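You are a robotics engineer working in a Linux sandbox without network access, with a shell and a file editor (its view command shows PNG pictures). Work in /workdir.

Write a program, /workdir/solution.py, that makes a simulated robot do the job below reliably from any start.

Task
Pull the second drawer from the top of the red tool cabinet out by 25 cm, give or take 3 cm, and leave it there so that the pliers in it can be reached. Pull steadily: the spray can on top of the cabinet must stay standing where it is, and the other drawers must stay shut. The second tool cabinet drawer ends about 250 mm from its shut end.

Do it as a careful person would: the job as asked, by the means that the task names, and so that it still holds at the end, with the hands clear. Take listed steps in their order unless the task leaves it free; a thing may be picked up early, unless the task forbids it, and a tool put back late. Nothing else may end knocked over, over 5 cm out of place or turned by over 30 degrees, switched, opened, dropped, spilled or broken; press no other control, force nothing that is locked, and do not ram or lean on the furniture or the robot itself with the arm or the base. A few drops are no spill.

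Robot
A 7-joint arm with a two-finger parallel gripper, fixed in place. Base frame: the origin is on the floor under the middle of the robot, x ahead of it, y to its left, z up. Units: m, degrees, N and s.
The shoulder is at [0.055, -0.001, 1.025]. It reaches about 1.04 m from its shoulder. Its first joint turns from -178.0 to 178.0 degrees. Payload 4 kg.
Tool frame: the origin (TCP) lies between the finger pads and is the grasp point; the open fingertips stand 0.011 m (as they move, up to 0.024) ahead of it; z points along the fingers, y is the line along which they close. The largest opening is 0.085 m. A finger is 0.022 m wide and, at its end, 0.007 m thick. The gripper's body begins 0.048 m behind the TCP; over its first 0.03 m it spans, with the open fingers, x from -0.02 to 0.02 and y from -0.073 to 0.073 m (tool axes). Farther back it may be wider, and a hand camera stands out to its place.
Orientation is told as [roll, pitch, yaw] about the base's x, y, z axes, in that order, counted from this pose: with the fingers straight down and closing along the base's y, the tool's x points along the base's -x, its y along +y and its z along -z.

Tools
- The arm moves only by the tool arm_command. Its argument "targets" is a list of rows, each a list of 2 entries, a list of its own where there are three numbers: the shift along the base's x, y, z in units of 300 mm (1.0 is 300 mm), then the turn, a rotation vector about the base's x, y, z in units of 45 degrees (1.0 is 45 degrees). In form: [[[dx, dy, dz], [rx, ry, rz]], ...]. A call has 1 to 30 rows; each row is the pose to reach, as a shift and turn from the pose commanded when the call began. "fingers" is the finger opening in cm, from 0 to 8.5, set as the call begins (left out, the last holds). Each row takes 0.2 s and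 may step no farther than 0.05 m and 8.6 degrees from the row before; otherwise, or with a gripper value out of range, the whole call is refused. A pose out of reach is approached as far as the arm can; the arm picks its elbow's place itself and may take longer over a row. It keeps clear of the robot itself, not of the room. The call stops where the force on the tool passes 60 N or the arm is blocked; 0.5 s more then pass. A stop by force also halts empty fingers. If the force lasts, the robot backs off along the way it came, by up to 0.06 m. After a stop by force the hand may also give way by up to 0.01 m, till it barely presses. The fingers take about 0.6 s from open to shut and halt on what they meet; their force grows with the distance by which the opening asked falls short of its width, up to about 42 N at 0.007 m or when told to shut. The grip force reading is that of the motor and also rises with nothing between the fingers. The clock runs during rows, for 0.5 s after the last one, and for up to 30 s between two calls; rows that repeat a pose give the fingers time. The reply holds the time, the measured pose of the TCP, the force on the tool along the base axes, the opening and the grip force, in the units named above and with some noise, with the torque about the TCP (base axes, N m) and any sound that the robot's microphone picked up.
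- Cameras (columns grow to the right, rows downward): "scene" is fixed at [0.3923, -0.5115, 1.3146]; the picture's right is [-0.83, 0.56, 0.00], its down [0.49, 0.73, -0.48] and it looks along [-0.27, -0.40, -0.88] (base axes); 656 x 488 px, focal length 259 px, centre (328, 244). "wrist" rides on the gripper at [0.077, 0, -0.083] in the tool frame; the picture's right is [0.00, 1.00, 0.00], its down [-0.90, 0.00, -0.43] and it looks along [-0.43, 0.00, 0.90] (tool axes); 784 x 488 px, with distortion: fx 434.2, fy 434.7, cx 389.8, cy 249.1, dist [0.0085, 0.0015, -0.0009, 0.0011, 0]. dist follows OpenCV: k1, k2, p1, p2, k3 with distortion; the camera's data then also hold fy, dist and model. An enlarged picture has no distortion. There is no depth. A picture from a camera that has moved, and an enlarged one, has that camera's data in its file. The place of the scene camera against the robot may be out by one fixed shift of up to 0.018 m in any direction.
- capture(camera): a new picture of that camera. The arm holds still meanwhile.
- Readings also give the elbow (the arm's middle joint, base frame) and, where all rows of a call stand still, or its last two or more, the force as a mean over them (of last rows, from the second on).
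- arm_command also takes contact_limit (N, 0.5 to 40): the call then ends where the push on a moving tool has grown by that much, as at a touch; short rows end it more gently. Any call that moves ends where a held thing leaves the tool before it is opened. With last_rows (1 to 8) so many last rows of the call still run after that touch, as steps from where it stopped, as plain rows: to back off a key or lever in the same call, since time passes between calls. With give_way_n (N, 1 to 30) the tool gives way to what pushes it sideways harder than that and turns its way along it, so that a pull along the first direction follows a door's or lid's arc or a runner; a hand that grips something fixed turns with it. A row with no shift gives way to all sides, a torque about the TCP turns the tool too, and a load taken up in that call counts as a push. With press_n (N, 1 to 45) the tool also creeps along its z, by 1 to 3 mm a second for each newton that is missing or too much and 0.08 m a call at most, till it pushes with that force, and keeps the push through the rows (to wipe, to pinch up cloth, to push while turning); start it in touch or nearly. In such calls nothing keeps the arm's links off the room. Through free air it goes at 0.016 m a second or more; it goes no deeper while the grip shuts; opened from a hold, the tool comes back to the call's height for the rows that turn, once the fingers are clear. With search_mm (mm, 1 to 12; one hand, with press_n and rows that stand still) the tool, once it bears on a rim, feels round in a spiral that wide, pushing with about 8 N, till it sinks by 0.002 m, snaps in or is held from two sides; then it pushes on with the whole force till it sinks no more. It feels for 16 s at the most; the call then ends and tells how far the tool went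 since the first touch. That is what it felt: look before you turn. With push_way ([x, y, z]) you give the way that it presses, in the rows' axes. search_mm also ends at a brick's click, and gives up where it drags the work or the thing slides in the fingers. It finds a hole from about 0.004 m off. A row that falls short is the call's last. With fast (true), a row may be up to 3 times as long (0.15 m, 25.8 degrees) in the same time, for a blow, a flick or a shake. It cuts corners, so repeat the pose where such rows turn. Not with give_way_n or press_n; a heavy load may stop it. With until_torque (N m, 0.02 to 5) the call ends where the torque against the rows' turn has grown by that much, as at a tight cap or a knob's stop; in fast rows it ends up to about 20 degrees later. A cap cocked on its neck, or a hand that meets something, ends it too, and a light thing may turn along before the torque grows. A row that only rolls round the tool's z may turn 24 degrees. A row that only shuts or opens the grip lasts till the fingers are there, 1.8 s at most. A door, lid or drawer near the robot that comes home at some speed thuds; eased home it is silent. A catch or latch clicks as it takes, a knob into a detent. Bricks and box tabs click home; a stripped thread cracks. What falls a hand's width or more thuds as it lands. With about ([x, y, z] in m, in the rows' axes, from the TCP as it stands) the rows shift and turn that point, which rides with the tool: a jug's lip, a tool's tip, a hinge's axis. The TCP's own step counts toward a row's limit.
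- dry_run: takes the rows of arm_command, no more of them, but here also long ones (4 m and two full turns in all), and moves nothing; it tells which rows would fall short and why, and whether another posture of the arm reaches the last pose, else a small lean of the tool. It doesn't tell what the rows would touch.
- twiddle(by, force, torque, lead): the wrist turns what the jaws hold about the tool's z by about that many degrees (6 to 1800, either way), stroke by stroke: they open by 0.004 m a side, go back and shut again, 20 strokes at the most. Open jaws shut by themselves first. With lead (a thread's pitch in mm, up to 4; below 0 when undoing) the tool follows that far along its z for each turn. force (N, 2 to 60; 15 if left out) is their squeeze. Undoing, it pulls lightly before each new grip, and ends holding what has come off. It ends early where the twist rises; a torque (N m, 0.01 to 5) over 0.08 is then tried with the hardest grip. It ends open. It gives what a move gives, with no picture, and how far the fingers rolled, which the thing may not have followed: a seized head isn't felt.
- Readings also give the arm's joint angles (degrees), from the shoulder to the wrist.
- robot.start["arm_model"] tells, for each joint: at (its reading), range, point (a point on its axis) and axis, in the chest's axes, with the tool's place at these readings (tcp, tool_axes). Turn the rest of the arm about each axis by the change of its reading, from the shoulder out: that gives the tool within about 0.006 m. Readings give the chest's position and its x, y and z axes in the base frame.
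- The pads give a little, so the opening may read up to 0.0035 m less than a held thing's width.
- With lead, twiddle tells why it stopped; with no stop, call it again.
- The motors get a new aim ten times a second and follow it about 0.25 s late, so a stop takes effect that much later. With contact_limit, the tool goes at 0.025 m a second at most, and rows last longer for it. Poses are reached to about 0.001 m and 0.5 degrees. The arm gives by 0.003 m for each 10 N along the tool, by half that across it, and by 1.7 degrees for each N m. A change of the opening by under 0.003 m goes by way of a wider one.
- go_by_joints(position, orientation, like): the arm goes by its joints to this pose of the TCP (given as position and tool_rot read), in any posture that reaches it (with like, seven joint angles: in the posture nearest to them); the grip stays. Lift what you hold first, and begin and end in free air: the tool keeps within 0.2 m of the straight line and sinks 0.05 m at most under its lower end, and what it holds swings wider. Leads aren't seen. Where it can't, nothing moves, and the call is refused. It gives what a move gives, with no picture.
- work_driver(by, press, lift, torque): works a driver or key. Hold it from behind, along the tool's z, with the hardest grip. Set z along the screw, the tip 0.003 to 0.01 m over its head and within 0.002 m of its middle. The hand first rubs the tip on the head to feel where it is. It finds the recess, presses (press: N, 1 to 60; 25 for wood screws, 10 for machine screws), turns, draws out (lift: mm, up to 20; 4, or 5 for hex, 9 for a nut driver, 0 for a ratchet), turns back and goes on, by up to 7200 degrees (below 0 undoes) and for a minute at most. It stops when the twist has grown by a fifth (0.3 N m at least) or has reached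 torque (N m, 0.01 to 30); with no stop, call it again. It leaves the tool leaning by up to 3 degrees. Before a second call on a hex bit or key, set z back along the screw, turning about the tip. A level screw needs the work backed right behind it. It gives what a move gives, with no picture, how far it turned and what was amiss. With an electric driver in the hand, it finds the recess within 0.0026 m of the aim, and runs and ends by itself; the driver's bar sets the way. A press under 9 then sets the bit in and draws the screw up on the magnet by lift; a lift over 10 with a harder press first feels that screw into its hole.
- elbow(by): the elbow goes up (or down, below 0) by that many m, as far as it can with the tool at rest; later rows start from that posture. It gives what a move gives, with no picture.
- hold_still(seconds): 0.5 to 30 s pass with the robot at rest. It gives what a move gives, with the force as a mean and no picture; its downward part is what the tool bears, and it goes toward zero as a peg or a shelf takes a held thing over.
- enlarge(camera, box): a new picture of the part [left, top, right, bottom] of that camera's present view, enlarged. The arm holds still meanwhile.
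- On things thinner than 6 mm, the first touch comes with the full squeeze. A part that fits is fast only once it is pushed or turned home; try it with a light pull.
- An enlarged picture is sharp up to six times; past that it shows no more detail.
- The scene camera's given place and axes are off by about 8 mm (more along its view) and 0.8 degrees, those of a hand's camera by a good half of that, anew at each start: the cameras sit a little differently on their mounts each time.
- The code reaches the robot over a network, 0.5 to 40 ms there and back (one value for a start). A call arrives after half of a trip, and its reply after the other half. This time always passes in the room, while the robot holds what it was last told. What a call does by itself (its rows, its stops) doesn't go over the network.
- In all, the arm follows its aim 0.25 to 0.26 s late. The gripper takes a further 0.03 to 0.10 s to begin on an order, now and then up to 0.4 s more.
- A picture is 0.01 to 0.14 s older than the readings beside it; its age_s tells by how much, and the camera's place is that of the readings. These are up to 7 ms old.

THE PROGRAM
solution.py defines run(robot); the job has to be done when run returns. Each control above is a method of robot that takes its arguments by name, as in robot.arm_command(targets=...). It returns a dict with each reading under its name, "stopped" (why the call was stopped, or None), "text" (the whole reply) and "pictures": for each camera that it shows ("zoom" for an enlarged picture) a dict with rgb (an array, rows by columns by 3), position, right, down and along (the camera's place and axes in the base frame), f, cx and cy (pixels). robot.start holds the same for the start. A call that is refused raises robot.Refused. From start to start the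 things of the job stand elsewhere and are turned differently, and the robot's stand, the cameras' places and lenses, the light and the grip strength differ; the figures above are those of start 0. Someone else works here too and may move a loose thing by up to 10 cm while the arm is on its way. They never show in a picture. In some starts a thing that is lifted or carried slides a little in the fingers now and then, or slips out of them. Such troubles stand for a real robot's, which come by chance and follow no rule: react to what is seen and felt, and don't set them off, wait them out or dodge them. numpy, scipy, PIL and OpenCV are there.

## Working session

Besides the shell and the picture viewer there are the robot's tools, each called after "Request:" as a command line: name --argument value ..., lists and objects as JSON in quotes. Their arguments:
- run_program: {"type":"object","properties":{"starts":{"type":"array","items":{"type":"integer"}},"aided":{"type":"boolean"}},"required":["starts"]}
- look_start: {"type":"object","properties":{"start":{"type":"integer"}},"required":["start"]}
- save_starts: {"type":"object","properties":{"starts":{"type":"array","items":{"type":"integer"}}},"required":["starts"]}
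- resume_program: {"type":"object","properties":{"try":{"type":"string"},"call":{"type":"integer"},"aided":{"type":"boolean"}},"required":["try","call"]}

Start 0 reads:
t: 0.0
position: [0.1482, -0.4355, 1.0234]
tool_rot: [0.0, 0.0, 0.0]
wrist_force: [0.0, 0.9, 0.6]
moment: [-0.05, -0.03, -0.01]
grip_width: 0.0853
gripper_force: 0.1
joint angles: [-77.6, 19.7, 1.6, 86.5, -0.6, 73.8, -100.8]
elbow: [0.085, -0.1394, 1.4212]
chest position: [-0.0001, 0.0002, 1.0248]
chest axes: [[1.0, 0.0, 0.0], [0.0, 1.0, 0.0], [0.0, 0.0, 1.0]]
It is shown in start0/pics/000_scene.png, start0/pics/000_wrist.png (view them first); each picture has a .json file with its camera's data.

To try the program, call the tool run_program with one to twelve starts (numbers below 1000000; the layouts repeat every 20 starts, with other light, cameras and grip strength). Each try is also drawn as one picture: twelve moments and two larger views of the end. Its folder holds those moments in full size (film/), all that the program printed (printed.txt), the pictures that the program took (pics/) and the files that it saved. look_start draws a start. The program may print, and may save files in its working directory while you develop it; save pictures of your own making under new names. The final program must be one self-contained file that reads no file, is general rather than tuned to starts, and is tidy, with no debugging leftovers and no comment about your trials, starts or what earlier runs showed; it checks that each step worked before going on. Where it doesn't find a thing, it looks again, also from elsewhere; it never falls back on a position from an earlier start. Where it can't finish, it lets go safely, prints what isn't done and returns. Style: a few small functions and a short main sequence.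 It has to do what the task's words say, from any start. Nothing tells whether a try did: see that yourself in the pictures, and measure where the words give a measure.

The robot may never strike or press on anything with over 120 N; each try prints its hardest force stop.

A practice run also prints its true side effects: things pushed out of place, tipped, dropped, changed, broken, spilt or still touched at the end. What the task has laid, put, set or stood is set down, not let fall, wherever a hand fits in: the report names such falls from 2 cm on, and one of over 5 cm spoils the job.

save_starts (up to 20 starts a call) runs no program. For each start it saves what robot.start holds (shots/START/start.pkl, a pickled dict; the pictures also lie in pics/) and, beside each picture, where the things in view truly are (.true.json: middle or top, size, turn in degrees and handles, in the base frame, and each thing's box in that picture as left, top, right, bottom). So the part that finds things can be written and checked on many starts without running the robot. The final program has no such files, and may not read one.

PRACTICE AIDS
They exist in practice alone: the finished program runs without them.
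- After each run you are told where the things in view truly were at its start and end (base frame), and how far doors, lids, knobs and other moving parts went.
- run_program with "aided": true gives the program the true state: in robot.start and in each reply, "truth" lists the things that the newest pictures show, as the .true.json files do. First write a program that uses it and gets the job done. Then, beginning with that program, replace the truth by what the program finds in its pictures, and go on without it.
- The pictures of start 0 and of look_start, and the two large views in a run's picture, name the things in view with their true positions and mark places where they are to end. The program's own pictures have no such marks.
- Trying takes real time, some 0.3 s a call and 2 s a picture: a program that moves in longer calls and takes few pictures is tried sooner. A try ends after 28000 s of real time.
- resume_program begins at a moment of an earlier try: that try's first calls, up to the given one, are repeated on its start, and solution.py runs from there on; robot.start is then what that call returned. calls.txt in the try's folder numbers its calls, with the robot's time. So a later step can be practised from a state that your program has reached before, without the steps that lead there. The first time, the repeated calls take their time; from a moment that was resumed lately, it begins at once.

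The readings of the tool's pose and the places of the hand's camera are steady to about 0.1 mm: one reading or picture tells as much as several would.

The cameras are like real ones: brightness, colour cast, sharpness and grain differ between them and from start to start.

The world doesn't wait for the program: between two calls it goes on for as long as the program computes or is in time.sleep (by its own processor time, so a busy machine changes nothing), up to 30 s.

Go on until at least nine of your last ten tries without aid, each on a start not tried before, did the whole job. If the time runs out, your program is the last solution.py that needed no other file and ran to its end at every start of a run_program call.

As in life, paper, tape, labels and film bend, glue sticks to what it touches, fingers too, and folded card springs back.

```bash
cd /workdir; ls -laR . | head -50; cat start0/pics/*.json
```

```text
.:
total 16
drwxr-xr-x  4 agent agent 4096 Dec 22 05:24 .
drwxr-xr-x 22 root  root  4096 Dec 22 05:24 ..
drwxr-xr-x  2 agent agent 4096 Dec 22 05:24 pics
drwxr-xr-x  3 agent agent 4096 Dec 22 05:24 start0

./pics:
total 8
drwxr-xr-x 2 agent agent 4096 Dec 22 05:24 .
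drwxr-xr-x 4 agent agent 4096 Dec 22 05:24 ..

./start0:
total 12
drwxr-xr-x 3 agent agent 4096 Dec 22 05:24 .
drwxr-xr-x 4 agent agent 4096 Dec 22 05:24 ..
drwxr-xr-x 2 agent agent 4096 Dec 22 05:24 pics

./start0/pics:
total 856
drwxr-xr-x 2 agent agent   4096 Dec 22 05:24 .
drwxr-xr-x 3 agent agent   4096 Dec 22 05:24 ..
-rw-r--r-- 1 agent agent    197 Jan  1  1970 000_scene.json
-rw-r--r-- 1 agent agent 411908 Jan  1  1970 000_scene.png
-rw-r--r-- 1 agent agent    274 Jan  1  1970 000_wrist.json
-rw-r--r-- 1 agent agent 445901 Jan  1  1970 000_wrist.png
{"position": [0.3923, -0.5115, 1.3146], "right": [-0.8299, 0.558, 0.0], "down": [0.4885, 0.7266, -0.4832], "along": [-0.2696, -0.401, -0.8755], "f": 259.1, "cx": 328.0, "cy": 244.0, "age_s": 0.051}{"position": [0.0714, -0.4357, 1.1063], "right": [-0.0004, 1.0, 0.0003], "down": [0.9023, 0.0001, 0.4312], "along": [0.4312, 0.0005, -0.9023], "f": 434.2, "cx": 389.8, "cy": 249.1, "fy": 434.7, "dist": [0.0085, 0.0015, -0.0009, 0.0011, 0], "model": "radial", "age_s": 0.048}
```

View /workdir/start0/pics/000_scene.png

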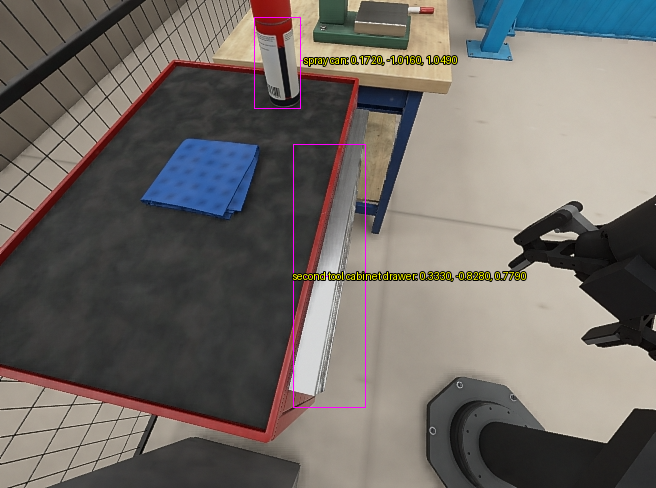

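View /workdir/start0/pics/000_wrist.png

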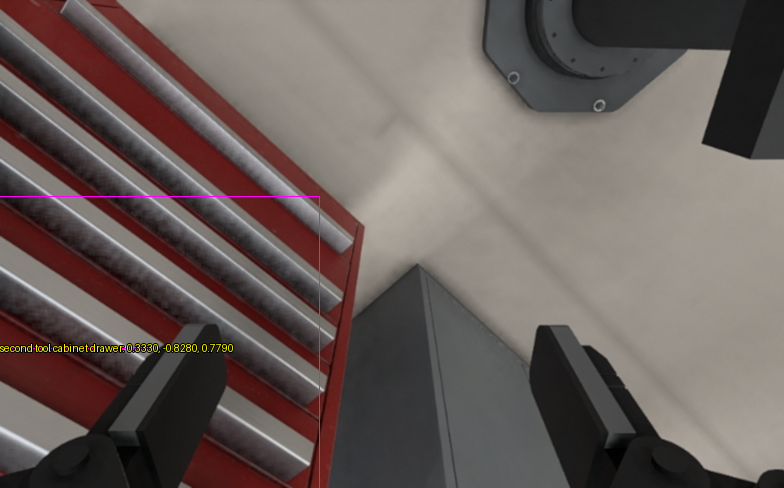

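Request:
save_starts --starts '[0,1,2,3,4,5,6,7,8,9,10,11,12,13,14,15,16,17,18,19]'

```text
shots/0: start.pkl, pics/000_scene.true.json, pics/000_wrist.true.json
shots/1: start.pkl, pics/000_scene.true.json, pics/000_wrist.true.json
shots/2: start.pkl, pics/000_scene.true.json, pics/000_wrist.true.json
shots/3: start.pkl, pics/000_scene.true.json, pics/000_wrist.true.json
shots/4: start.pkl, pics/000_scene.true.json, pics/000_wrist.true.json
shots/5: start.pkl, pics/000_scene.true.json, pics/000_wrist.true.json
shots/6: start.pkl, pics/000_scene.true.json, pics/000_wrist.true.json
shots/7: start.pkl, pics/000_scene.true.json, pics/000_wrist.true.json
shots/8: start.pkl, pics/000_scene.true.json, pics/000_wrist.true.json
shots/9: start.pkl, pics/000_scene.true.json, pics/000_wrist.true.json
shots/10: start.pkl, pics/000_scene.true.json, pics/000_wrist.true.json
shots/11: start.pkl, pics/000_scene.true.json, pics/000_wrist.true.json
shots/12: start.pkl, pics/000_scene.true.json, pics/000_wrist.true.json
shots/13: start.pkl, pics/000_scene.true.json, pics/000_wrist.true.json
shots/14: start.pkl, pics/000_scene.true.json, pics/000_wrist.true.json
shots/15: start.pkl, pics/000_scene.true.json, pics/000_wrist.true.json
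shots/16: start.pkl, pics/000_scene.true.json, pics/000_wrist.true.json
shots/17: start.pkl, pics/000_scene.true.json, pics/000_wrist.true.json
shots/18: start.pkl, pics/000_scene.true.json, pics/000_wrist.true.json
shots/19: start.pkl, pics/000_scene.true.json, pics/000_wrist.true.json
```

Request:
look_start --start 1

```text
t: 0.0
position: [0.2397, -0.3925, 1.0182]
tool_rot: [0.0, 0.0, 0.0]
wrist_force: [0.2, -0.7, 0.1]
moment: [0.01, -0.01, -0.01]
grip_width: 0.0853
gripper_force: 0.0
joint angles: [-65.2, 18.3, 0.6, 89.6, -0.2, 72.1, -114.3]
elbow: [0.1102, -0.1222, 1.424]
chest position: [0.0001, 0.0002, 1.0249]
chest axes: [[1.0, -0.0002, 0.0], [0.0002, 1.0, 0.0], [0.0, 0.0, 1.0]]
pictures: runs/002_start1/pics/000_scene.png, runs/002_start1/pics/000_wrist.png
```

```bash
cd /workdir; cat shots/0/pics/*.true.json; echo; python3 -c "
import pickle, numpy as np
s=pickle.load(open('shots/0/start.pkl','rb'))
for k,v in s.items():
    if k=='pictures':
        for c,p in v.items(): print(c,{a:(b if a!='rgb' else b.shape) for a,b in p.items()})
    else: print(k,':',v)
"
python3 -c "
from PIL import Image
for cam,(w,h) in (('scene',(492,366)),('wrist',(490,305))):
  im=Image.new('RGB',(w*4,h*5))
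  for i in range(20):
    im.paste(Image.open(f'shots/{i}/pics/000_{cam}.png').resize((w,h)),((i%4)*w,(i//4)*h))
  im.save(f'pics/all_{cam}.png')
"; nproc; python3 -c "import cv2,scipy,numpy;print(cv2.__version__,scipy.__version__,numpy.__version__)"
```

```text
{"time_s": 0.0, "things": [{"name": "second tool cabinet drawer", "centre": [0.333, -0.828, 0.779], "handles": [[0.218, -0.713, 0.819]], "moves": "slides", "axis": [-0.71, 0.71, 0.0], "now": 0.0, "shut_open": [0.0, 0.375], "box": [293, 144, 365, 407]}, {"name": "spray can", "centre": [0.172, -1.016, 1.049], "size": [0.066, 0.066, 0.179], "yaw": -12.0, "tilt": 0, "foot_top_z": [0.96, 1.139], "box": [254, 17, 300, 108]}]}{"time_s": 0.0, "things": [{"name": "second tool cabinet drawer", "centre": [0.333, -0.828, 0.779], "handles": [[0.218, -0.713, 0.819]], "moves": "slides", "axis": [-0.71, 0.71, 0.0], "now": 0.0, "shut_open": [0.0, 0.375], "box": [-14, 196, 319, 501]}, {"name": "spray can", "centre": [0.172, -1.016, 1.049], "size": [0.066, 0.066, 0.179], "yaw": -12.0, "tilt": 0, "foot_top_z": [0.96, 1.139]}]}
stopped : None
text : t: 0.0
position: [0.1482, -0.4355, 1.0234]
tool_rot: [0.0, 0.0, 0.0]
wrist_force: [0.0, 0.9, 0.6]
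moment: [-0.05, -0.03, -0.01]
grip_width: 0.0853
gripper_force: 0.1
joint angles: [-77.6, 19.7, 1.6, 86.5, -0.6, 73.8, -100.8]
elbow: [0.085, -0.1394, 1.4212]
chest position: [-0.0001, 0.0002, 1.0248]
chest axes: [[1.0, 0.0, 0.0], [0.0, 1.0, 0.0], [0.0, 0.0, 1.0]]
t : 0.0
position : [0.1482, -0.4355, 1.0234]
tool_rot : [0.0, 0.0, 0.0]
wrist_force : [0.0, 0.9, 0.6]
moment : [-0.05, -0.03, -0.01]
grip_width : 0.0853
gripper_force : 0.1
joint angles : [-77.6, 19.7, 1.6, 86.5, -0.6, 73.8, -100.8]
elbow : [0.085, -0.1394, 1.4212]
chest position : [-0.0001, 0.0002, 1.0248]
chest axes : [[1.0, 0.0, 0.0], [0.0, 1.0, 0.0], [0.0, 0.0, 1.0]]
scene {'position': array([ 0.3923, -0.5115,  1.3146]), 'right': array([-0.8299,  0.558 ,  0.    ]), 'down': array([ 0.4885,  0.7266, -0.4832]), 'along': array([-0.2696, -0.401 , -0.8755]), 'f': 259.1, 'cx': 328.0, 'cy': 244.0, 'age_s': 0.051, 'rgb': (488, 656, 3)}
wrist {'position': array([ 0.0714, -0.4357,  1.1063]), 'right': array([-4.e-04,  1.e+00,  3.e-04]), 'down': array([9.023e-01, 1.000e-04, 4.312e-01]), 'along': array([ 4.312e-01,  5.000e-04, -9.023e-01]), 'f': 434.2, 'cx': 389.8, 'cy': 249.1, 'fy': 434.7, 'dist': array([ 0.0085,  0.0015, -0.0009,  0.0011,  0.    ]), 'model': 'radial', 'age_s': 0.048, 'rgb': (488, 784, 3)}
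arm_model : {'at': [-77.59, 19.73, 1.58, 86.5, -0.55, 73.79, -100.77], 'range': [[-175.0, 175.0], [-126.0, 126.0], [-175.0, 175.0], [2.0, 145.0], [-175.0, 175.0], [-117.0, 117.0], [-175.0, 175.0]], 'point': [[0.06, 0.0, -0.1284], [0.0547, -0.0012, 0.0], [0.0638, -0.0719, 0.198], [0.0853, -0.14, 0.396], [0.1289, -0.3354, 0.3377], [0.1481, -0.4353, 0.3082], [0.1483, -0.4353, 0.1407]], 'axis': [[0.0, 0.0, 1.0], [0.9766, 0.2149, 0.0], [-0.0725, 0.3296, -0.9413], [0.9818, 0.1895, -0.0093], [-0.1794, 0.9433, 0.2793], [0.9824, 0.1868, 0.0], [0.0, 0.0, 1.0]], 'slides': [False, False, False, False, False, False, False], 'tcp': [0.1483, -0.4353, -0.0013], 'tool_axes': [[-1.0, 0.0, 0.0], [0.0, 1.0, 0.0], [0.0, 0.0, -1.0]]}
2
4.12.0 1.16.1 2.3.5
```

View /workdir/pics/all_scene.png

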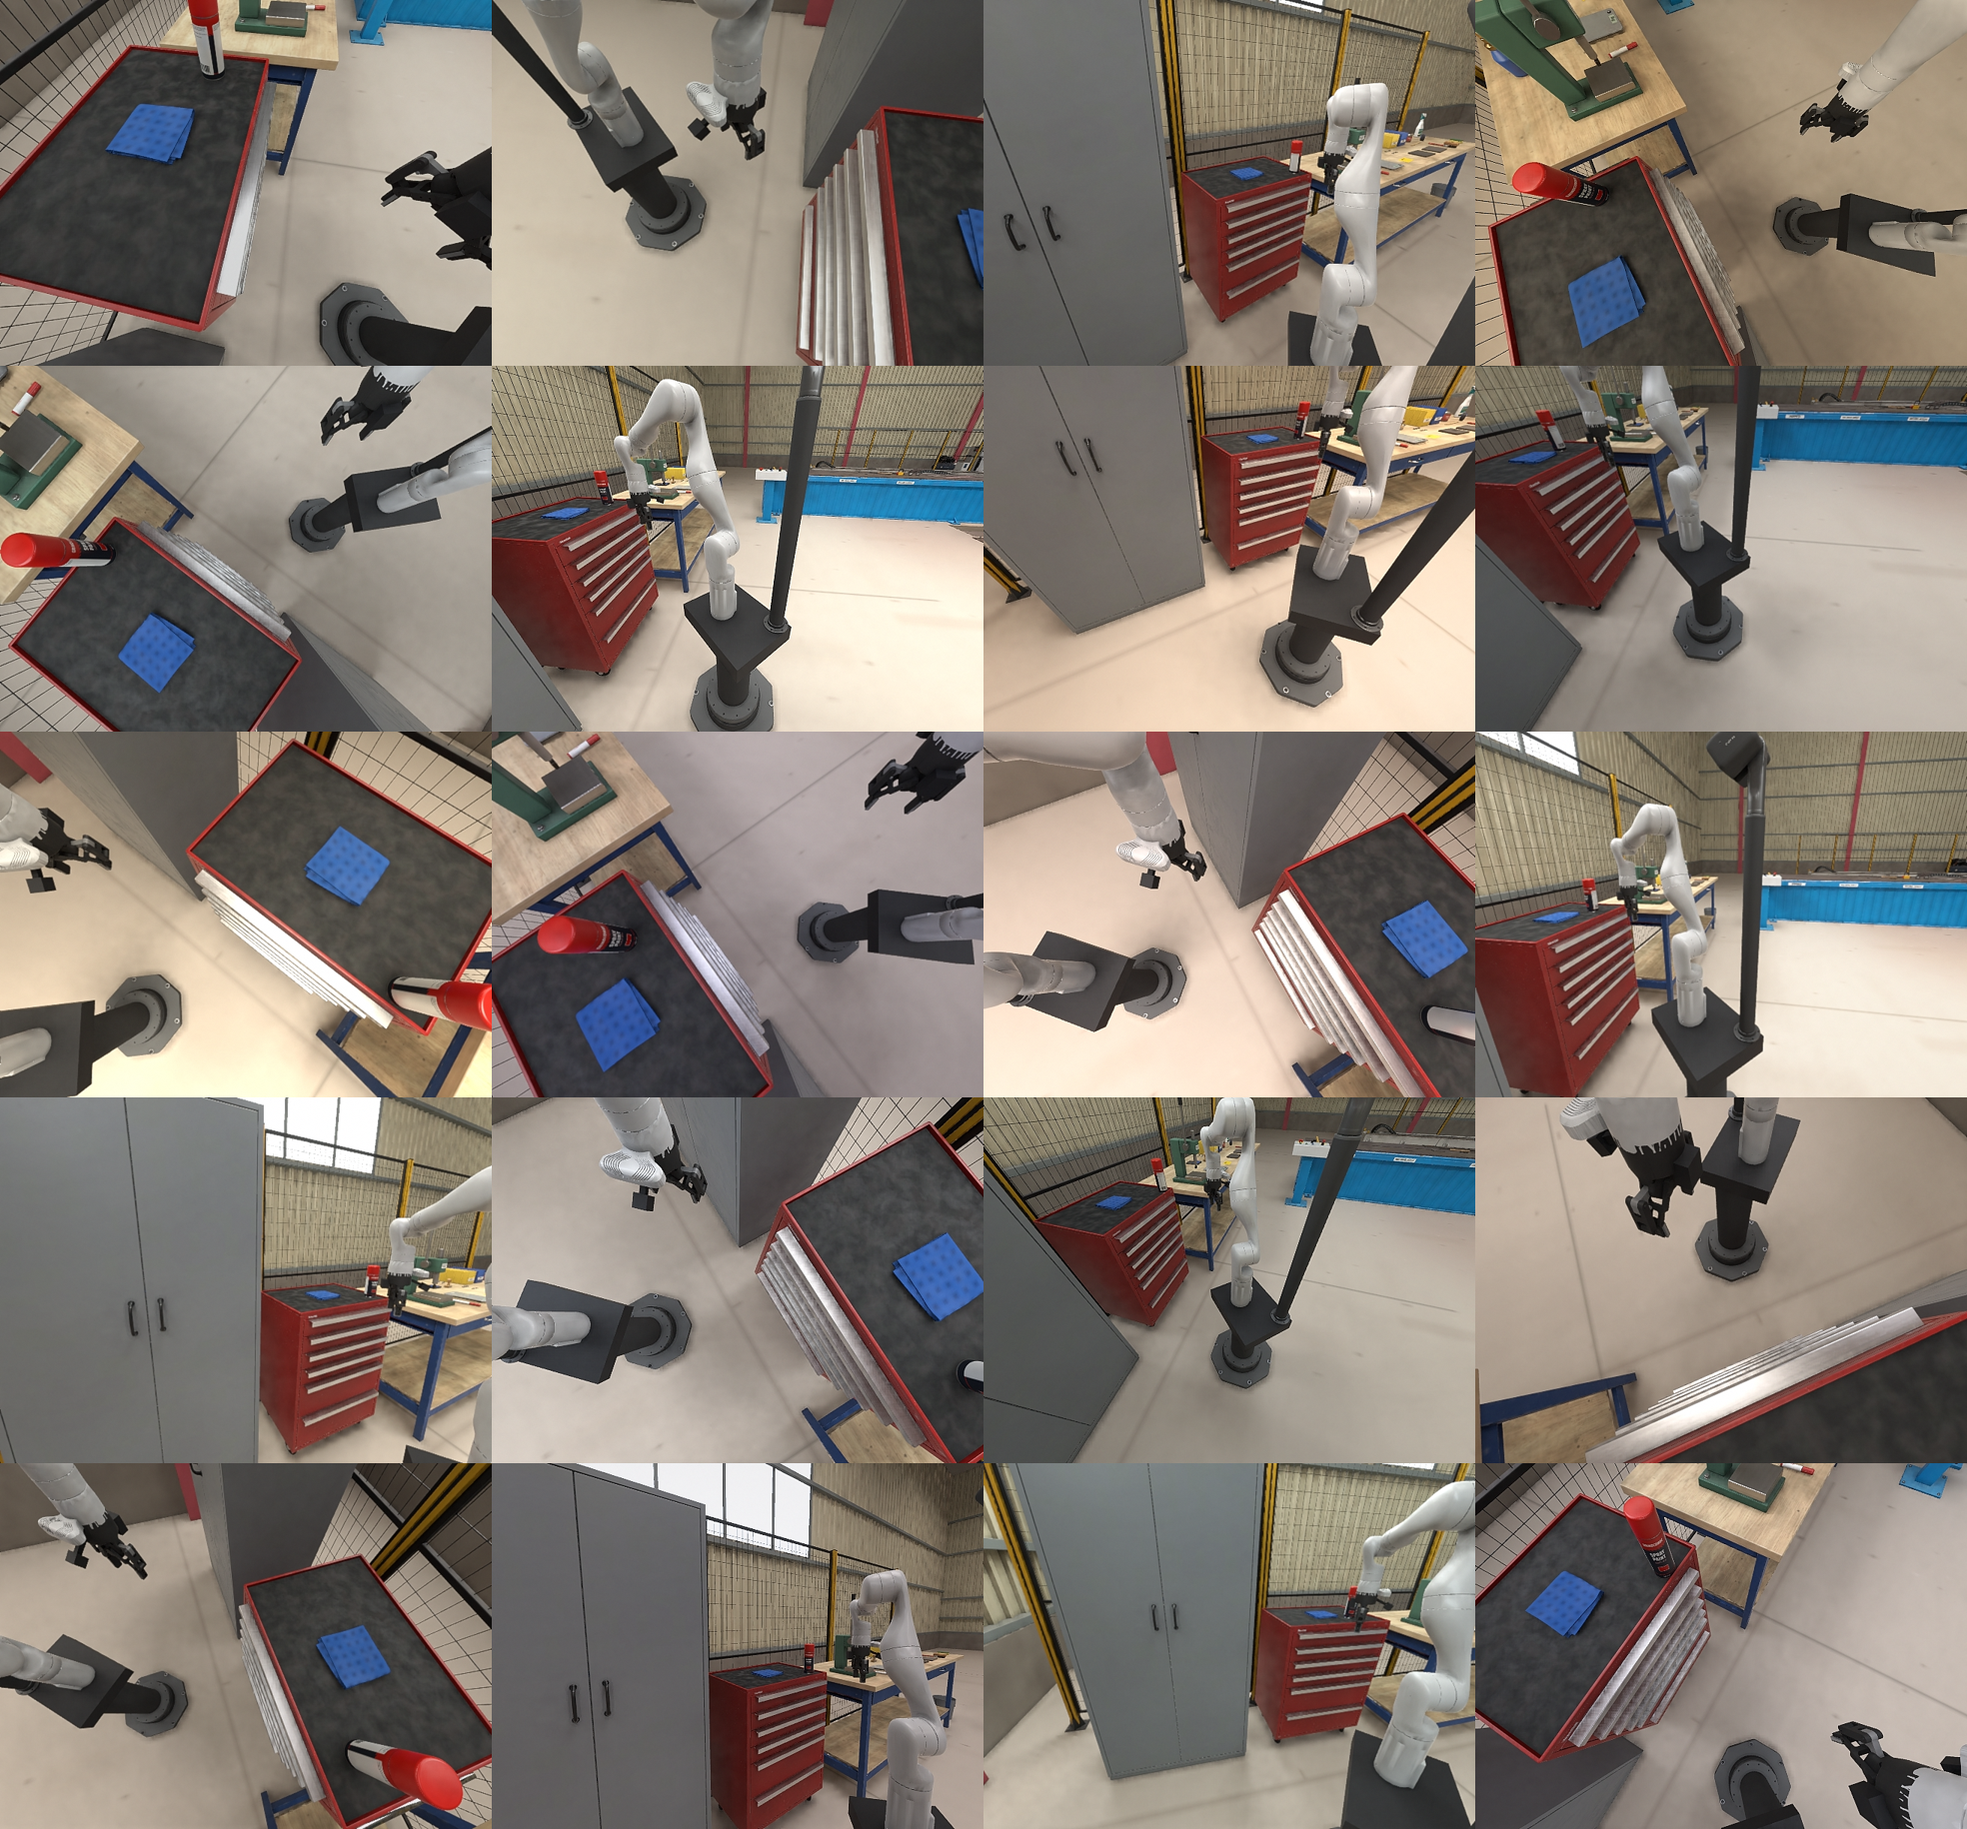

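View /workdir/pics/all_wrist.png

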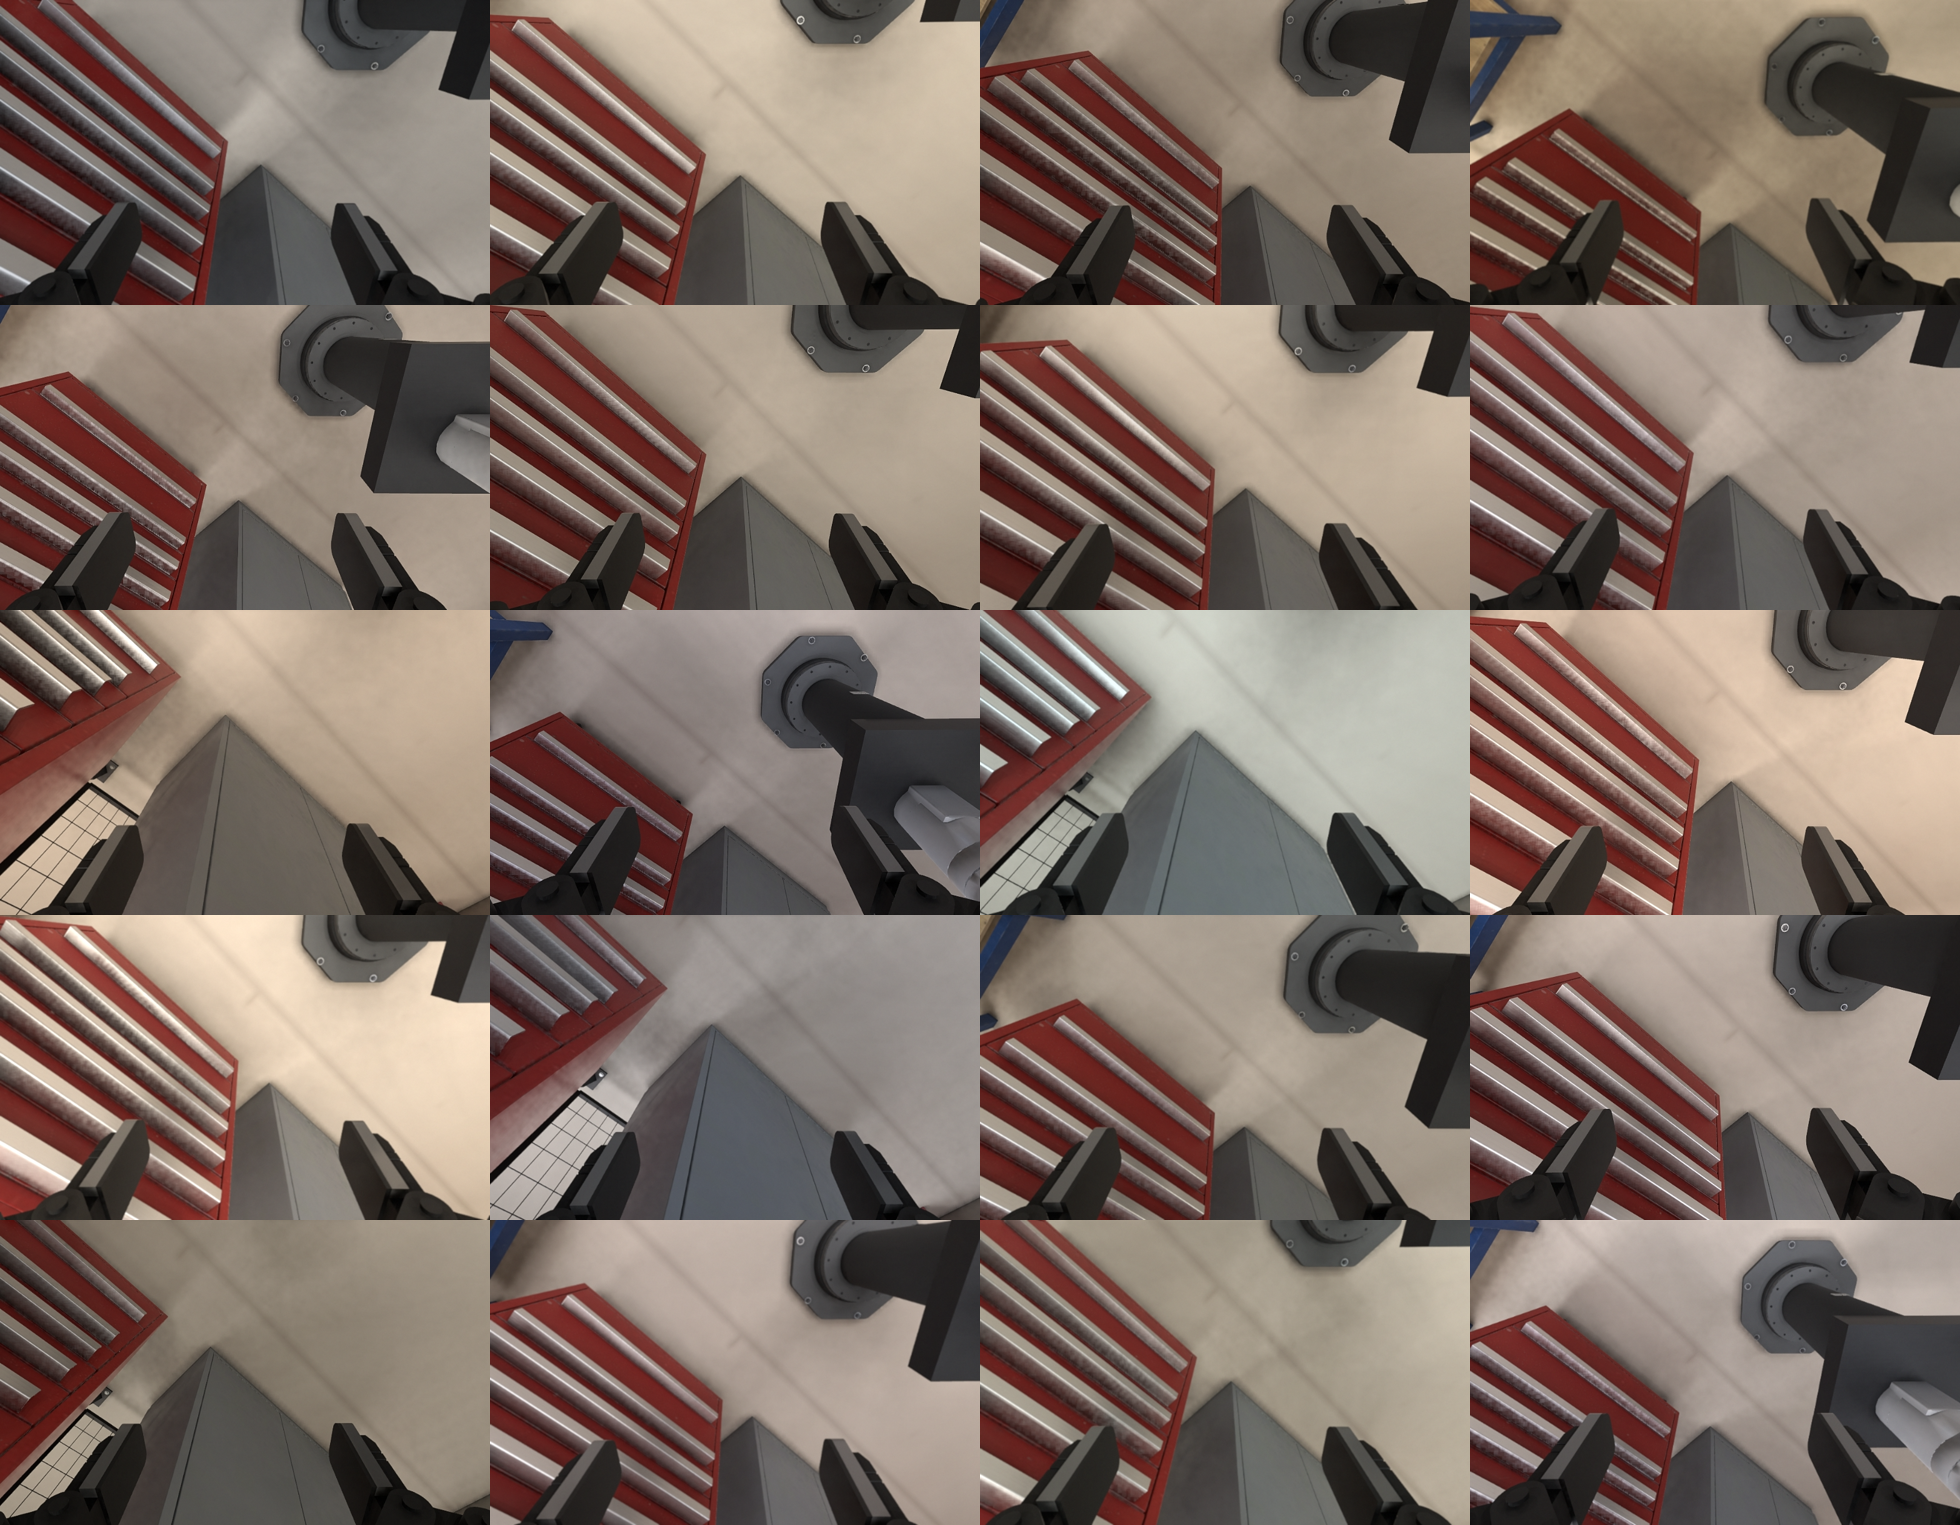

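```bash
cd /workdir; python3 -c "
import pickle, json, numpy as np
for i in range(20):
    s=pickle.load(open(f'shots/{i}/start.pkl','rb'))
    t=json.load(open(f'shots/{i}/pics/000_scene.true.json'))['things']+json.load(open(f'shots/{i}/pics/000_wrist.true.json'))['things']
    d=[x for x in t if 'drawer' in x['name']]
    c=[x for x in t if 'can' in x['name']]
    print(i,s['position'],s['tool_rot'],s['chest position'],'|',d and (d[0]['centre'],d[0]['handles'],d[0]['axis'],d[0]['shut_open']),c and c[0]['centre'], set(x['name'] for x in t)-{'spray can','second tool cabinet drawer'})
for i in range(20):
    s=pickle.load(open(f'shots/{i}/start.pkl','rb'))
    p=s['pictures']['scene'];w=s['pictures']['wrist']
    print(i,s['joint angles'],p['position'],p['f'],p['rgb'].shape,p.get('dist'),w['position']-s['position'],w['along'],w['f'],w['rgb'].shape,w.get('dist'),w.get('model'), s['arm_model']['point'][1])
"

```

```text
0 [0.1482, -0.4355, 1.0234] [0.0, 0.0, 0.0] [-0.0001, 0.0002, 1.0248] | ([0.333, -0.828, 0.779], [[0.218, -0.713, 0.819]], [-0.71, 0.71, 0.0], [0.0, 0.375]) [0.172, -1.016, 1.049] set()
1 [0.2397, -0.3925, 1.0182] [0.0, 0.0, 0.0] [0.0001, 0.0002, 1.0249] | ([0.474, -0.828, 0.779], [[0.359, -0.713, 0.819]], [-0.71, 0.71, 0.0], [0.0, 0.375]) [] set()
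2 [0.0392, -0.4487, 1.0904] [0.0, 0.0, 0.0] [0.0001, 0.0001, 1.0248] | ([0.368, -0.793, 0.779], [[0.253, -0.677, 0.819]], [-0.71, 0.71, 0.0], [0.0, 0.375]) [0.145, -0.958, 1.049] set()
3 [-0.1202, -0.4437, 1.034] [-0.1, -0.1, 0.0] [0.0, 0.0, 1.0249] | ([0.404, -0.828, 0.779], [[0.288, -0.713, 0.819]], [-0.71, 0.71, 0.0], [0.0, 0.375]) [0.228, -1.037, 1.049] set()
4 [-0.032, -0.3747, 1.0859] [0.0, 0.0, 0.0] [-0.0, -0.0, 1.0248] | ([0.368, -0.864, 0.779], [[0.253, -0.748, 0.819]], [-0.71, 0.71, 0.0], [0.0, 0.375]) [0.145, -1.051, 1.049] set()
5 [0.1681, -0.428, 0.9944] [0.0, 0.0, 0.0] [0.0001, 0.0003, 1.0248] | ([0.368, -0.864, 0.779], [[0.253, -0.748, 0.819]], [-0.71, 0.71, 0.0], [0.0, 0.375]) [0.216, -1.044, 1.049] set()
6 [0.1592, -0.4313, 1.0318] [0.0, 0.0, 0.0] [0.0002, -0.0001, 1.0249] | ([0.439, -0.793, 0.779], [[0.324, -0.677, 0.819]], [-0.71, 0.71, 0.0], [0.0, 0.375]) [0.286, -0.965, 1.049] set()
7 [0.1991, -0.4143, 1.0139] [0.0, 0.0, 0.0] [-0.0001, -0.0002, 1.0249] | ([0.404, -0.828, 0.779], [[0.288, -0.713, 0.819]], [-0.71, 0.71, 0.0], [0.0, 0.375]) [0.337, -0.988, 1.049] set()
8 [0.4724, -0.3239, 1.0205] [0.0, 0.0, 0.0] [0.0, 0.0002, 1.0247] | ([0.369, -0.864, 0.779], [[0.253, -0.748, 0.819]], [-0.71, 0.71, 0.0], [0.0, 0.375]) [0.128, -0.986, 1.049] {'right steel cupboard door'}
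9 [-0.1541, -0.3431, 1.078] [0.0, 0.0, 0.0] [-0.0, 0.0001, 1.0248] | ([0.369, -0.864, 0.779], [[0.253, -0.748, 0.819]], [-0.71, 0.71, 0.0], [0.0, 0.375]) [0.234, -0.957, 1.049] set()
10 [0.4239, -0.3092, 1.037] [0.0, 0.0, 0.0] [-0.0001, 0.0, 1.0248] | ([0.404, -0.899, 0.779], [[0.288, -0.783, 0.819]], [-0.71, 0.71, 0.0], [0.0, 0.375]) [0.275, -0.995, 1.049] set()
11 [0.115, -0.4452, 1.0293] [0.0, 0.0, 0.0] [-0.0001, -0.0002, 1.0248] | ([0.333, -0.828, 0.779], [[0.218, -0.713, 0.819]], [-0.71, 0.71, 0.0], [0.0, 0.375]) [0.216, -0.959, 1.049] set()
12 [0.1605, -0.431, 1.0516] [-0.1, 0.0, 0.0] [0.0001, -0.0002, 1.0248] | ([0.368, -0.793, 0.779], [[0.253, -0.677, 0.819]], [-0.71, 0.71, 0.0], [0.0, 0.375]) [0.15, -0.968, 1.049] set()
13 [0.4466, -0.3025, 1.0329] [0.0, 0.0, 0.0] [-0.0001, -0.0, 1.0248] | ([0.368, -0.864, 0.779], [[0.253, -0.748, 0.819]], [-0.71, 0.71, 0.0], [0.0, 0.375]) [0.233, -1.024, 1.049] {'right steel cupboard door'}
14 [-0.0304, -0.4588, 1.0184] [0.0, 0.0, 0.0] [0.0002, 0.0001, 1.0249] | ([0.404, -0.828, 0.779], [[0.288, -0.713, 0.819]], [-0.71, 0.71, 0.0], [0.0, 0.375]) [0.147, -0.957, 1.049] set()
15 [0.0537, -0.4567, 1.0048] [0.0, 0.0, 0.0] [-0.0001, 0.0, 1.0248] | ([0.404, -0.758, 0.779], [[0.288, -0.642, 0.819]], [-0.71, 0.71, 0.0], [0.0, 0.375]) [] set()
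16 [0.4198, -0.1873, 1.0677] [0.0, 0.0, 0.0] [0.0001, -0.0001, 1.025] | ([0.439, -0.793, 0.779], [[0.324, -0.677, 0.819]], [-0.71, 0.71, 0.0], [0.0, 0.375]) [0.262, -0.933, 1.049] set()
17 [0.0432, -0.4602, 1.0631] [0.0, 0.0, 0.0] [-0.0001, -0.0001, 1.0248] | ([0.404, -0.828, 0.779], [[0.288, -0.713, 0.819]], [-0.71, 0.71, 0.0], [0.0, 0.375]) [0.192, -0.975, 1.049] set()
18 [0.2373, -0.3939, 1.0516] [0.0, 0.0, 0.0] [0.0002, -0.0, 1.0247] | ([0.404, -0.828, 0.779], [[0.288, -0.713, 0.819]], [-0.71, 0.71, 0.0], [0.0, 0.375]) [0.3, -0.951, 1.049] set()
19 [-0.1308, -0.3528, 1.0893] [0.0, 0.0, 0.0] [-0.0001, 0.0001, 1.0249] | ([0.333, -0.828, 0.779], [[0.218, -0.713, 0.819]], [-0.71, 0.71, 0.0], [0.0, 0.375]) [0.108, -0.927, 1.049] set()
0 [-77.6, 19.7, 1.6, 86.5, -0.6, 73.8, -100.8] [ 0.3923 -0.5115  1.3146] 259.1 (488, 656, 3) None [-0.0768 -0.0002  0.0829] [ 4.312e-01  5.000e-04 -9.023e-01] 434.2 (488, 784, 3) [ 0.0085  0.0015 -0.0009  0.0011  0.    ] radial [0.0547, -0.0012, 0.0]
1 [-65.2, 18.3, 0.6, 89.6, -0.2, 72.1, -114.3] [ 0.0571 -0.6403  1.4737] 333.7 (488, 656, 3) None [-0.0762  0.      0.0826] [ 0.4305  0.     -0.9026] 434.2 (488, 784, 3) [ 0.0085  0.0015 -0.0009  0.0011  0.    ] radial [0.0551, -0.0023, 0.0]
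2 [-81.3, 18.8, 17.0, 75.9, -5.5, 86.0, -82.2] [0.2257 0.4745 1.4882] 304.5 (488, 656, 3) None [-0.0762  0.0005  0.0831] [ 4.292e-01  5.000e-04 -9.032e-01] 434.2 (488, 784, 3) [ 0.0085  0.0015 -0.0009  0.0011  0.    ] radial [0.0547, -0.0008, 0.0]
3 [-98.1, 24.5, 22.2, 78.7, -9.3, 78.6, -59.7] [ 0.2123 -0.6521  1.4722] 219.8 (488, 656, 3) None [-0.0764 -0.0003  0.0825] [ 0.4318 -0.0014 -0.9019] 434.2 (488, 784, 3) [ 0.0085  0.0015 -0.0009  0.0011  0.    ] radial [0.0547, 0.0008, 0.0]
4 [-103.9, 10.2, 0.1, 87.7, 0.0, 82.1, -76.0] [ 0.2175 -0.6497  1.4712] 227.9 (488, 656, 3) None [-0.0765 -0.0009  0.0829] [ 4.294e-01  9.000e-04 -9.032e-01] 434.2 (488, 784, 3) [ 0.0085  0.0015 -0.0009  0.0011  0.    ] radial [0.0548, 0.0013, 0.0]
5 [-75.6, 20.7, 0.6, 90.7, -0.2, 68.6, -103.8] [0.3841 0.4802 1.3266] 269.0 (488, 656, 3) None [-0.0764  0.0004  0.0827] [ 0.4308 -0.0015 -0.9024] 434.2 (488, 784, 3) [ 0.0085  0.0015 -0.0009  0.0011  0.    ] radial [0.0548, -0.0013, 0.0]
6 [-77.1, 19.2, 0.1, 85.6, -0.1, 75.1, -102.7] [0.2269 0.6294 1.3211] 281.9 (488, 656, 3) None [-0.0773 -0.0003  0.0829] [ 4.298e-01  9.000e-04 -9.029e-01] 434.2 (488, 784, 3) [ 0.0085  0.0015 -0.0009  0.0011  0.    ] radial [0.0548, -0.0012, 0.0]
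7 [-70.9, 19.2, 0.9, 89.1, -0.3, 71.7, -108.1] [0.3867 0.6325 1.3214] 276.5 (488, 656, 3) None [-7.62e-02 -1.00e-04  8.28e-02] [ 0.43   -0.0014 -0.9029] 434.2 (488, 784, 3) [ 0.0085  0.0015 -0.0009  0.0011  0.    ] radial [0.0549, -0.0018, 0.0]
8 [-26.4, 31.3, 21.2, 70.2, -11.0, 80.5, -133.4] [ 0.2261 -0.6506  1.4717] 291.3 (488, 656, 3) None [-0.0764  0.0005  0.0826] [ 4.290e-01  8.000e-04 -9.033e-01] 434.2 (488, 784, 3) [ 0.0085  0.0015 -0.0009  0.0011  0.    ] radial [0.0576, -0.0048, 0.0]
9 [-121.7, 12.8, 0.6, 85.8, -0.1, 81.3, -57.7] [ 0.2148 -0.6507  1.4716] 247.3 (488, 656, 3) None [-0.0767 -0.0009  0.0826] [ 0.4298 -0.0016 -0.903 ] 434.2 (488, 784, 3) [ 0.0085  0.0015 -0.0009  0.0011  0.    ] radial [0.0554, 0.0028, 0.0]
10 [-28.2, 24.1, 19.1, 78.4, -7.8, 78.8, -132.7] [ 0.2276 -0.4976  1.4722] 252.0 (488, 656, 3) None [-0.0763 -0.0006  0.0827] [ 0.4295 -0.0016 -0.903 ] 434.2 (488, 784, 3) [ 0.0085  0.0015 -0.0009  0.0011  0.    ] radial [0.0575, -0.0047, 0.0]
11 [-82.5, 20.1, 0.8, 84.8, -0.3, 75.1, -96.6] [0.3838 0.6279 1.3319] 298.8 (488, 656, 3) None [-0.077  -0.0002  0.0829] [ 4.298e-01  4.000e-04 -9.029e-01] 434.2 (488, 784, 3) [ 0.0085  0.0015 -0.0009  0.0011  0.    ] radial [0.0547, -0.0007, 0.0]
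12 [-77.0, 18.6, 0.1, 82.9, 0.0, 78.4, -102.9] [0.4109 0.4743 1.3338] 263.9 (488, 656, 3) None [-0.0767  0.0004  0.0828] [ 0.4314 -0.0018 -0.9021] 434.2 (488, 784, 3) [ 0.0085  0.0015 -0.0009  0.0011  0.    ] radial [0.0548, -0.0012, 0.0]
13 [-25.2, 26.1, 21.0, 76.1, -9.2, 79.4, -134.1] [ 0.2244 -0.4988  1.4714] 289.8 (488, 656, 3) None [-0.0765  0.0006  0.0829] [ 4.308e-01 -3.000e-04 -9.024e-01] 434.2 (488, 784, 3) [ 0.0085  0.0015 -0.0009  0.0011  0.    ] radial [0.0577, -0.0049, 0.0]
14 [-101.1, 23.0, 0.4, 82.5, -0.2, 74.5, -78.6] [0.3905 0.4824 1.4792] 246.4 (488, 656, 3) None [-0.0766  0.0006  0.0831] [ 0.4308 -0.0011 -0.9024] 434.2 (488, 784, 3) [ 0.0085  0.0015 -0.0009  0.0011  0.    ] radial [0.0547, 0.001, 0.0]
15 [-90.8, 22.2, 0.2, 86.4, -0.1, 71.4, -89.0] [ 0.2163 -0.6416  1.3126] 290.7 (488, 656, 3) None [-0.0778  0.      0.0829] [ 4.311e-01 -1.000e-04 -9.024e-01] 434.2 (488, 784, 3) [ 0.0085  0.0015 -0.0009  0.0011  0.    ] radial [0.0546, 0.0001, 0.0]
16 [-3.0, 14.0, 32.2, 88.1, -7.5, 80.0, -144.3] [ 0.2292 -0.6455  1.4729] 237.6 (488, 656, 3) None [-0.0773 -0.0002  0.0828] [ 4.305e-01 -1.000e-04 -9.026e-01] 434.2 (488, 784, 3) [ 0.0085  0.0015 -0.0009  0.0011  0.    ] radial [0.0597, -0.0054, 0.0]
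17 [-76.2, 21.3, 24.3, 78.2, -8.7, 82.3, -79.9] [0.4048 0.6221 1.3367] 305.3 (488, 656, 3) None [-0.0765 -0.0008  0.0827] [ 0.431   0.0017 -0.9024] 434.2 (488, 784, 3) [ 0.0085  0.0015 -0.0009  0.0011  0.    ] radial [0.0548, -0.0013, 0.0]
18 [-65.7, 17.2, 0.3, 84.9, -0.1, 77.9, -114.0] [0.2344 0.628  1.3285] 278.0 (488, 656, 3) None [-0.077   0.0006  0.0828] [ 4.316e-01  3.000e-04 -9.020e-01] 434.2 (488, 784, 3) [ 0.0085  0.0015 -0.0009  0.0011  0.    ] radial [0.0551, -0.0022, 0.0]
19 [-118.1, 12.2, 0.7, 84.6, -0.2, 83.2, -61.2] [ 0.0477 -0.5079  1.4723] 262.1 (488, 656, 3) None [-0.0783 -0.0006  0.0822] [ 4.292e-01  9.000e-04 -9.033e-01] 434.2 (488, 784, 3) [ 0.0085  0.0015 -0.0009  0.0011  0.    ] radial [0.0553, 0.0025, 0.0]
```

View /workdir/shots/11/pics/000_scene.png

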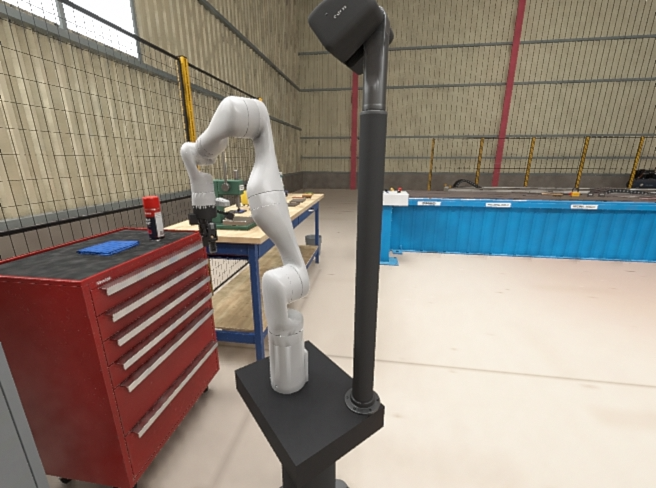

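```bash
cd /workdir; mkdir -p dev; cat > dev/base.py <<'EOF'
import numpy as np, pickle
from scipy.spatial.transform import Rotation as Rot
UP = np.array([0., 0., 1.])
DOWN = np.diag([-1., 1., -1.])
def pose(r):
    return np.array(r['position'], float), Rot.from_euler('xyz', r['tool_rot'], degrees=True).as_matrix() @ DOWN
class Arm:
    def __init__(s, robot):
        s.robot = robot; s.last = robot.start; s.p, s.R = pose(robot.start)
    def rows(s, p, R, step=0.04, turn=7.):
        d = p - s.p; w = Rot.from_matrix(R @ s.R.T).as_rotvec(degrees=True)
        n = max(1, int(np.ceil(max(np.linalg.norm(d)/step, np.linalg.norm(w)/turn))))
        return [[(d*k/n/0.3).tolist(), (w*k/n/45).tolist()] for k in range(1, n+1)]
    def move(s, p, R=None, step=0.04, turn=7., **kw):
        R = s.R if R is None else R
        while True:
            rows = s.rows(p, R, step, turn)
            part = rows[:30]
            r = s.last = s.robot.arm_command(targets=part, **kw)
            if r['stopped']:
                s.p, s.R = pose(r); print('STOP', r['text']); return r
            s.p = s.p + np.array(part[-1][0])*0.3
            s.R = Rot.from_rotvec(np.array(part[-1][1])*45, degrees=True).as_matrix() @ s.R
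            if len(rows) <= 30: return r
def facing(n, pitch=0, yaw=0):
    z = -n; y = -UP; x = np.cross(y, z)
    R = np.column_stack([x, y, z])
    return Rot.from_rotvec(UP*yaw, degrees=True).as_matrix() @ Rot.from_rotvec(x*pitch, degrees=True).as_matrix() @ R
EOF
cat dev/base.py > solution.py; cat >> solution.py <<'EOF'
def run(robot):
    arm = Arm(robot)
    print(robot.start['truth'])
    d = [t for t in robot.start['truth'] if 'drawer' in t['name']][0]
    h = np.array(d['handles'][0]); n = np.array(d['axis']); n /= np.linalg.norm(n)
    u = np.cross(UP, n)
    print('u', u)
    shots = []
    def shot(name):
        r = robot.capture(camera='wrist'); shots.append((name, r['pictures']['wrist'], pose(arm.last))); print(name, arm.last['text']); print(r['text'])
    arm.move(h + n*0.28 + UP*0.17, facing(n)); print(arm.last.keys(), arm.last.get('pictures', {}).keys()); shot('a')
    arm.move(h + n*0.28 + UP*0.0, facing(n)); shot('b')
    arm.move(h + n*0.10 + UP*0.0, facing(n)); shot('c')
    arm.move(h + n*0.10 - u*0.2, facing(n, 0, 30)); shot('d')
    arm.move(h + n*0.10 - u*0.2 - UP*0.06, facing(n, 0, 30)); shot('e')
    arm.move(h + n*0.12 + u*0.25, facing(n, 0, 10)); shot('f')
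    arm.move(h + n*0.12 + u*0.25 - UP*0.06, facing(n, 0, 10)); shot('g')
    robot.capture(camera='scene')
    pickle.dump(shots, open('shots_explore.pkl', 'wb'))
EOF
```

```text
(no output)
```

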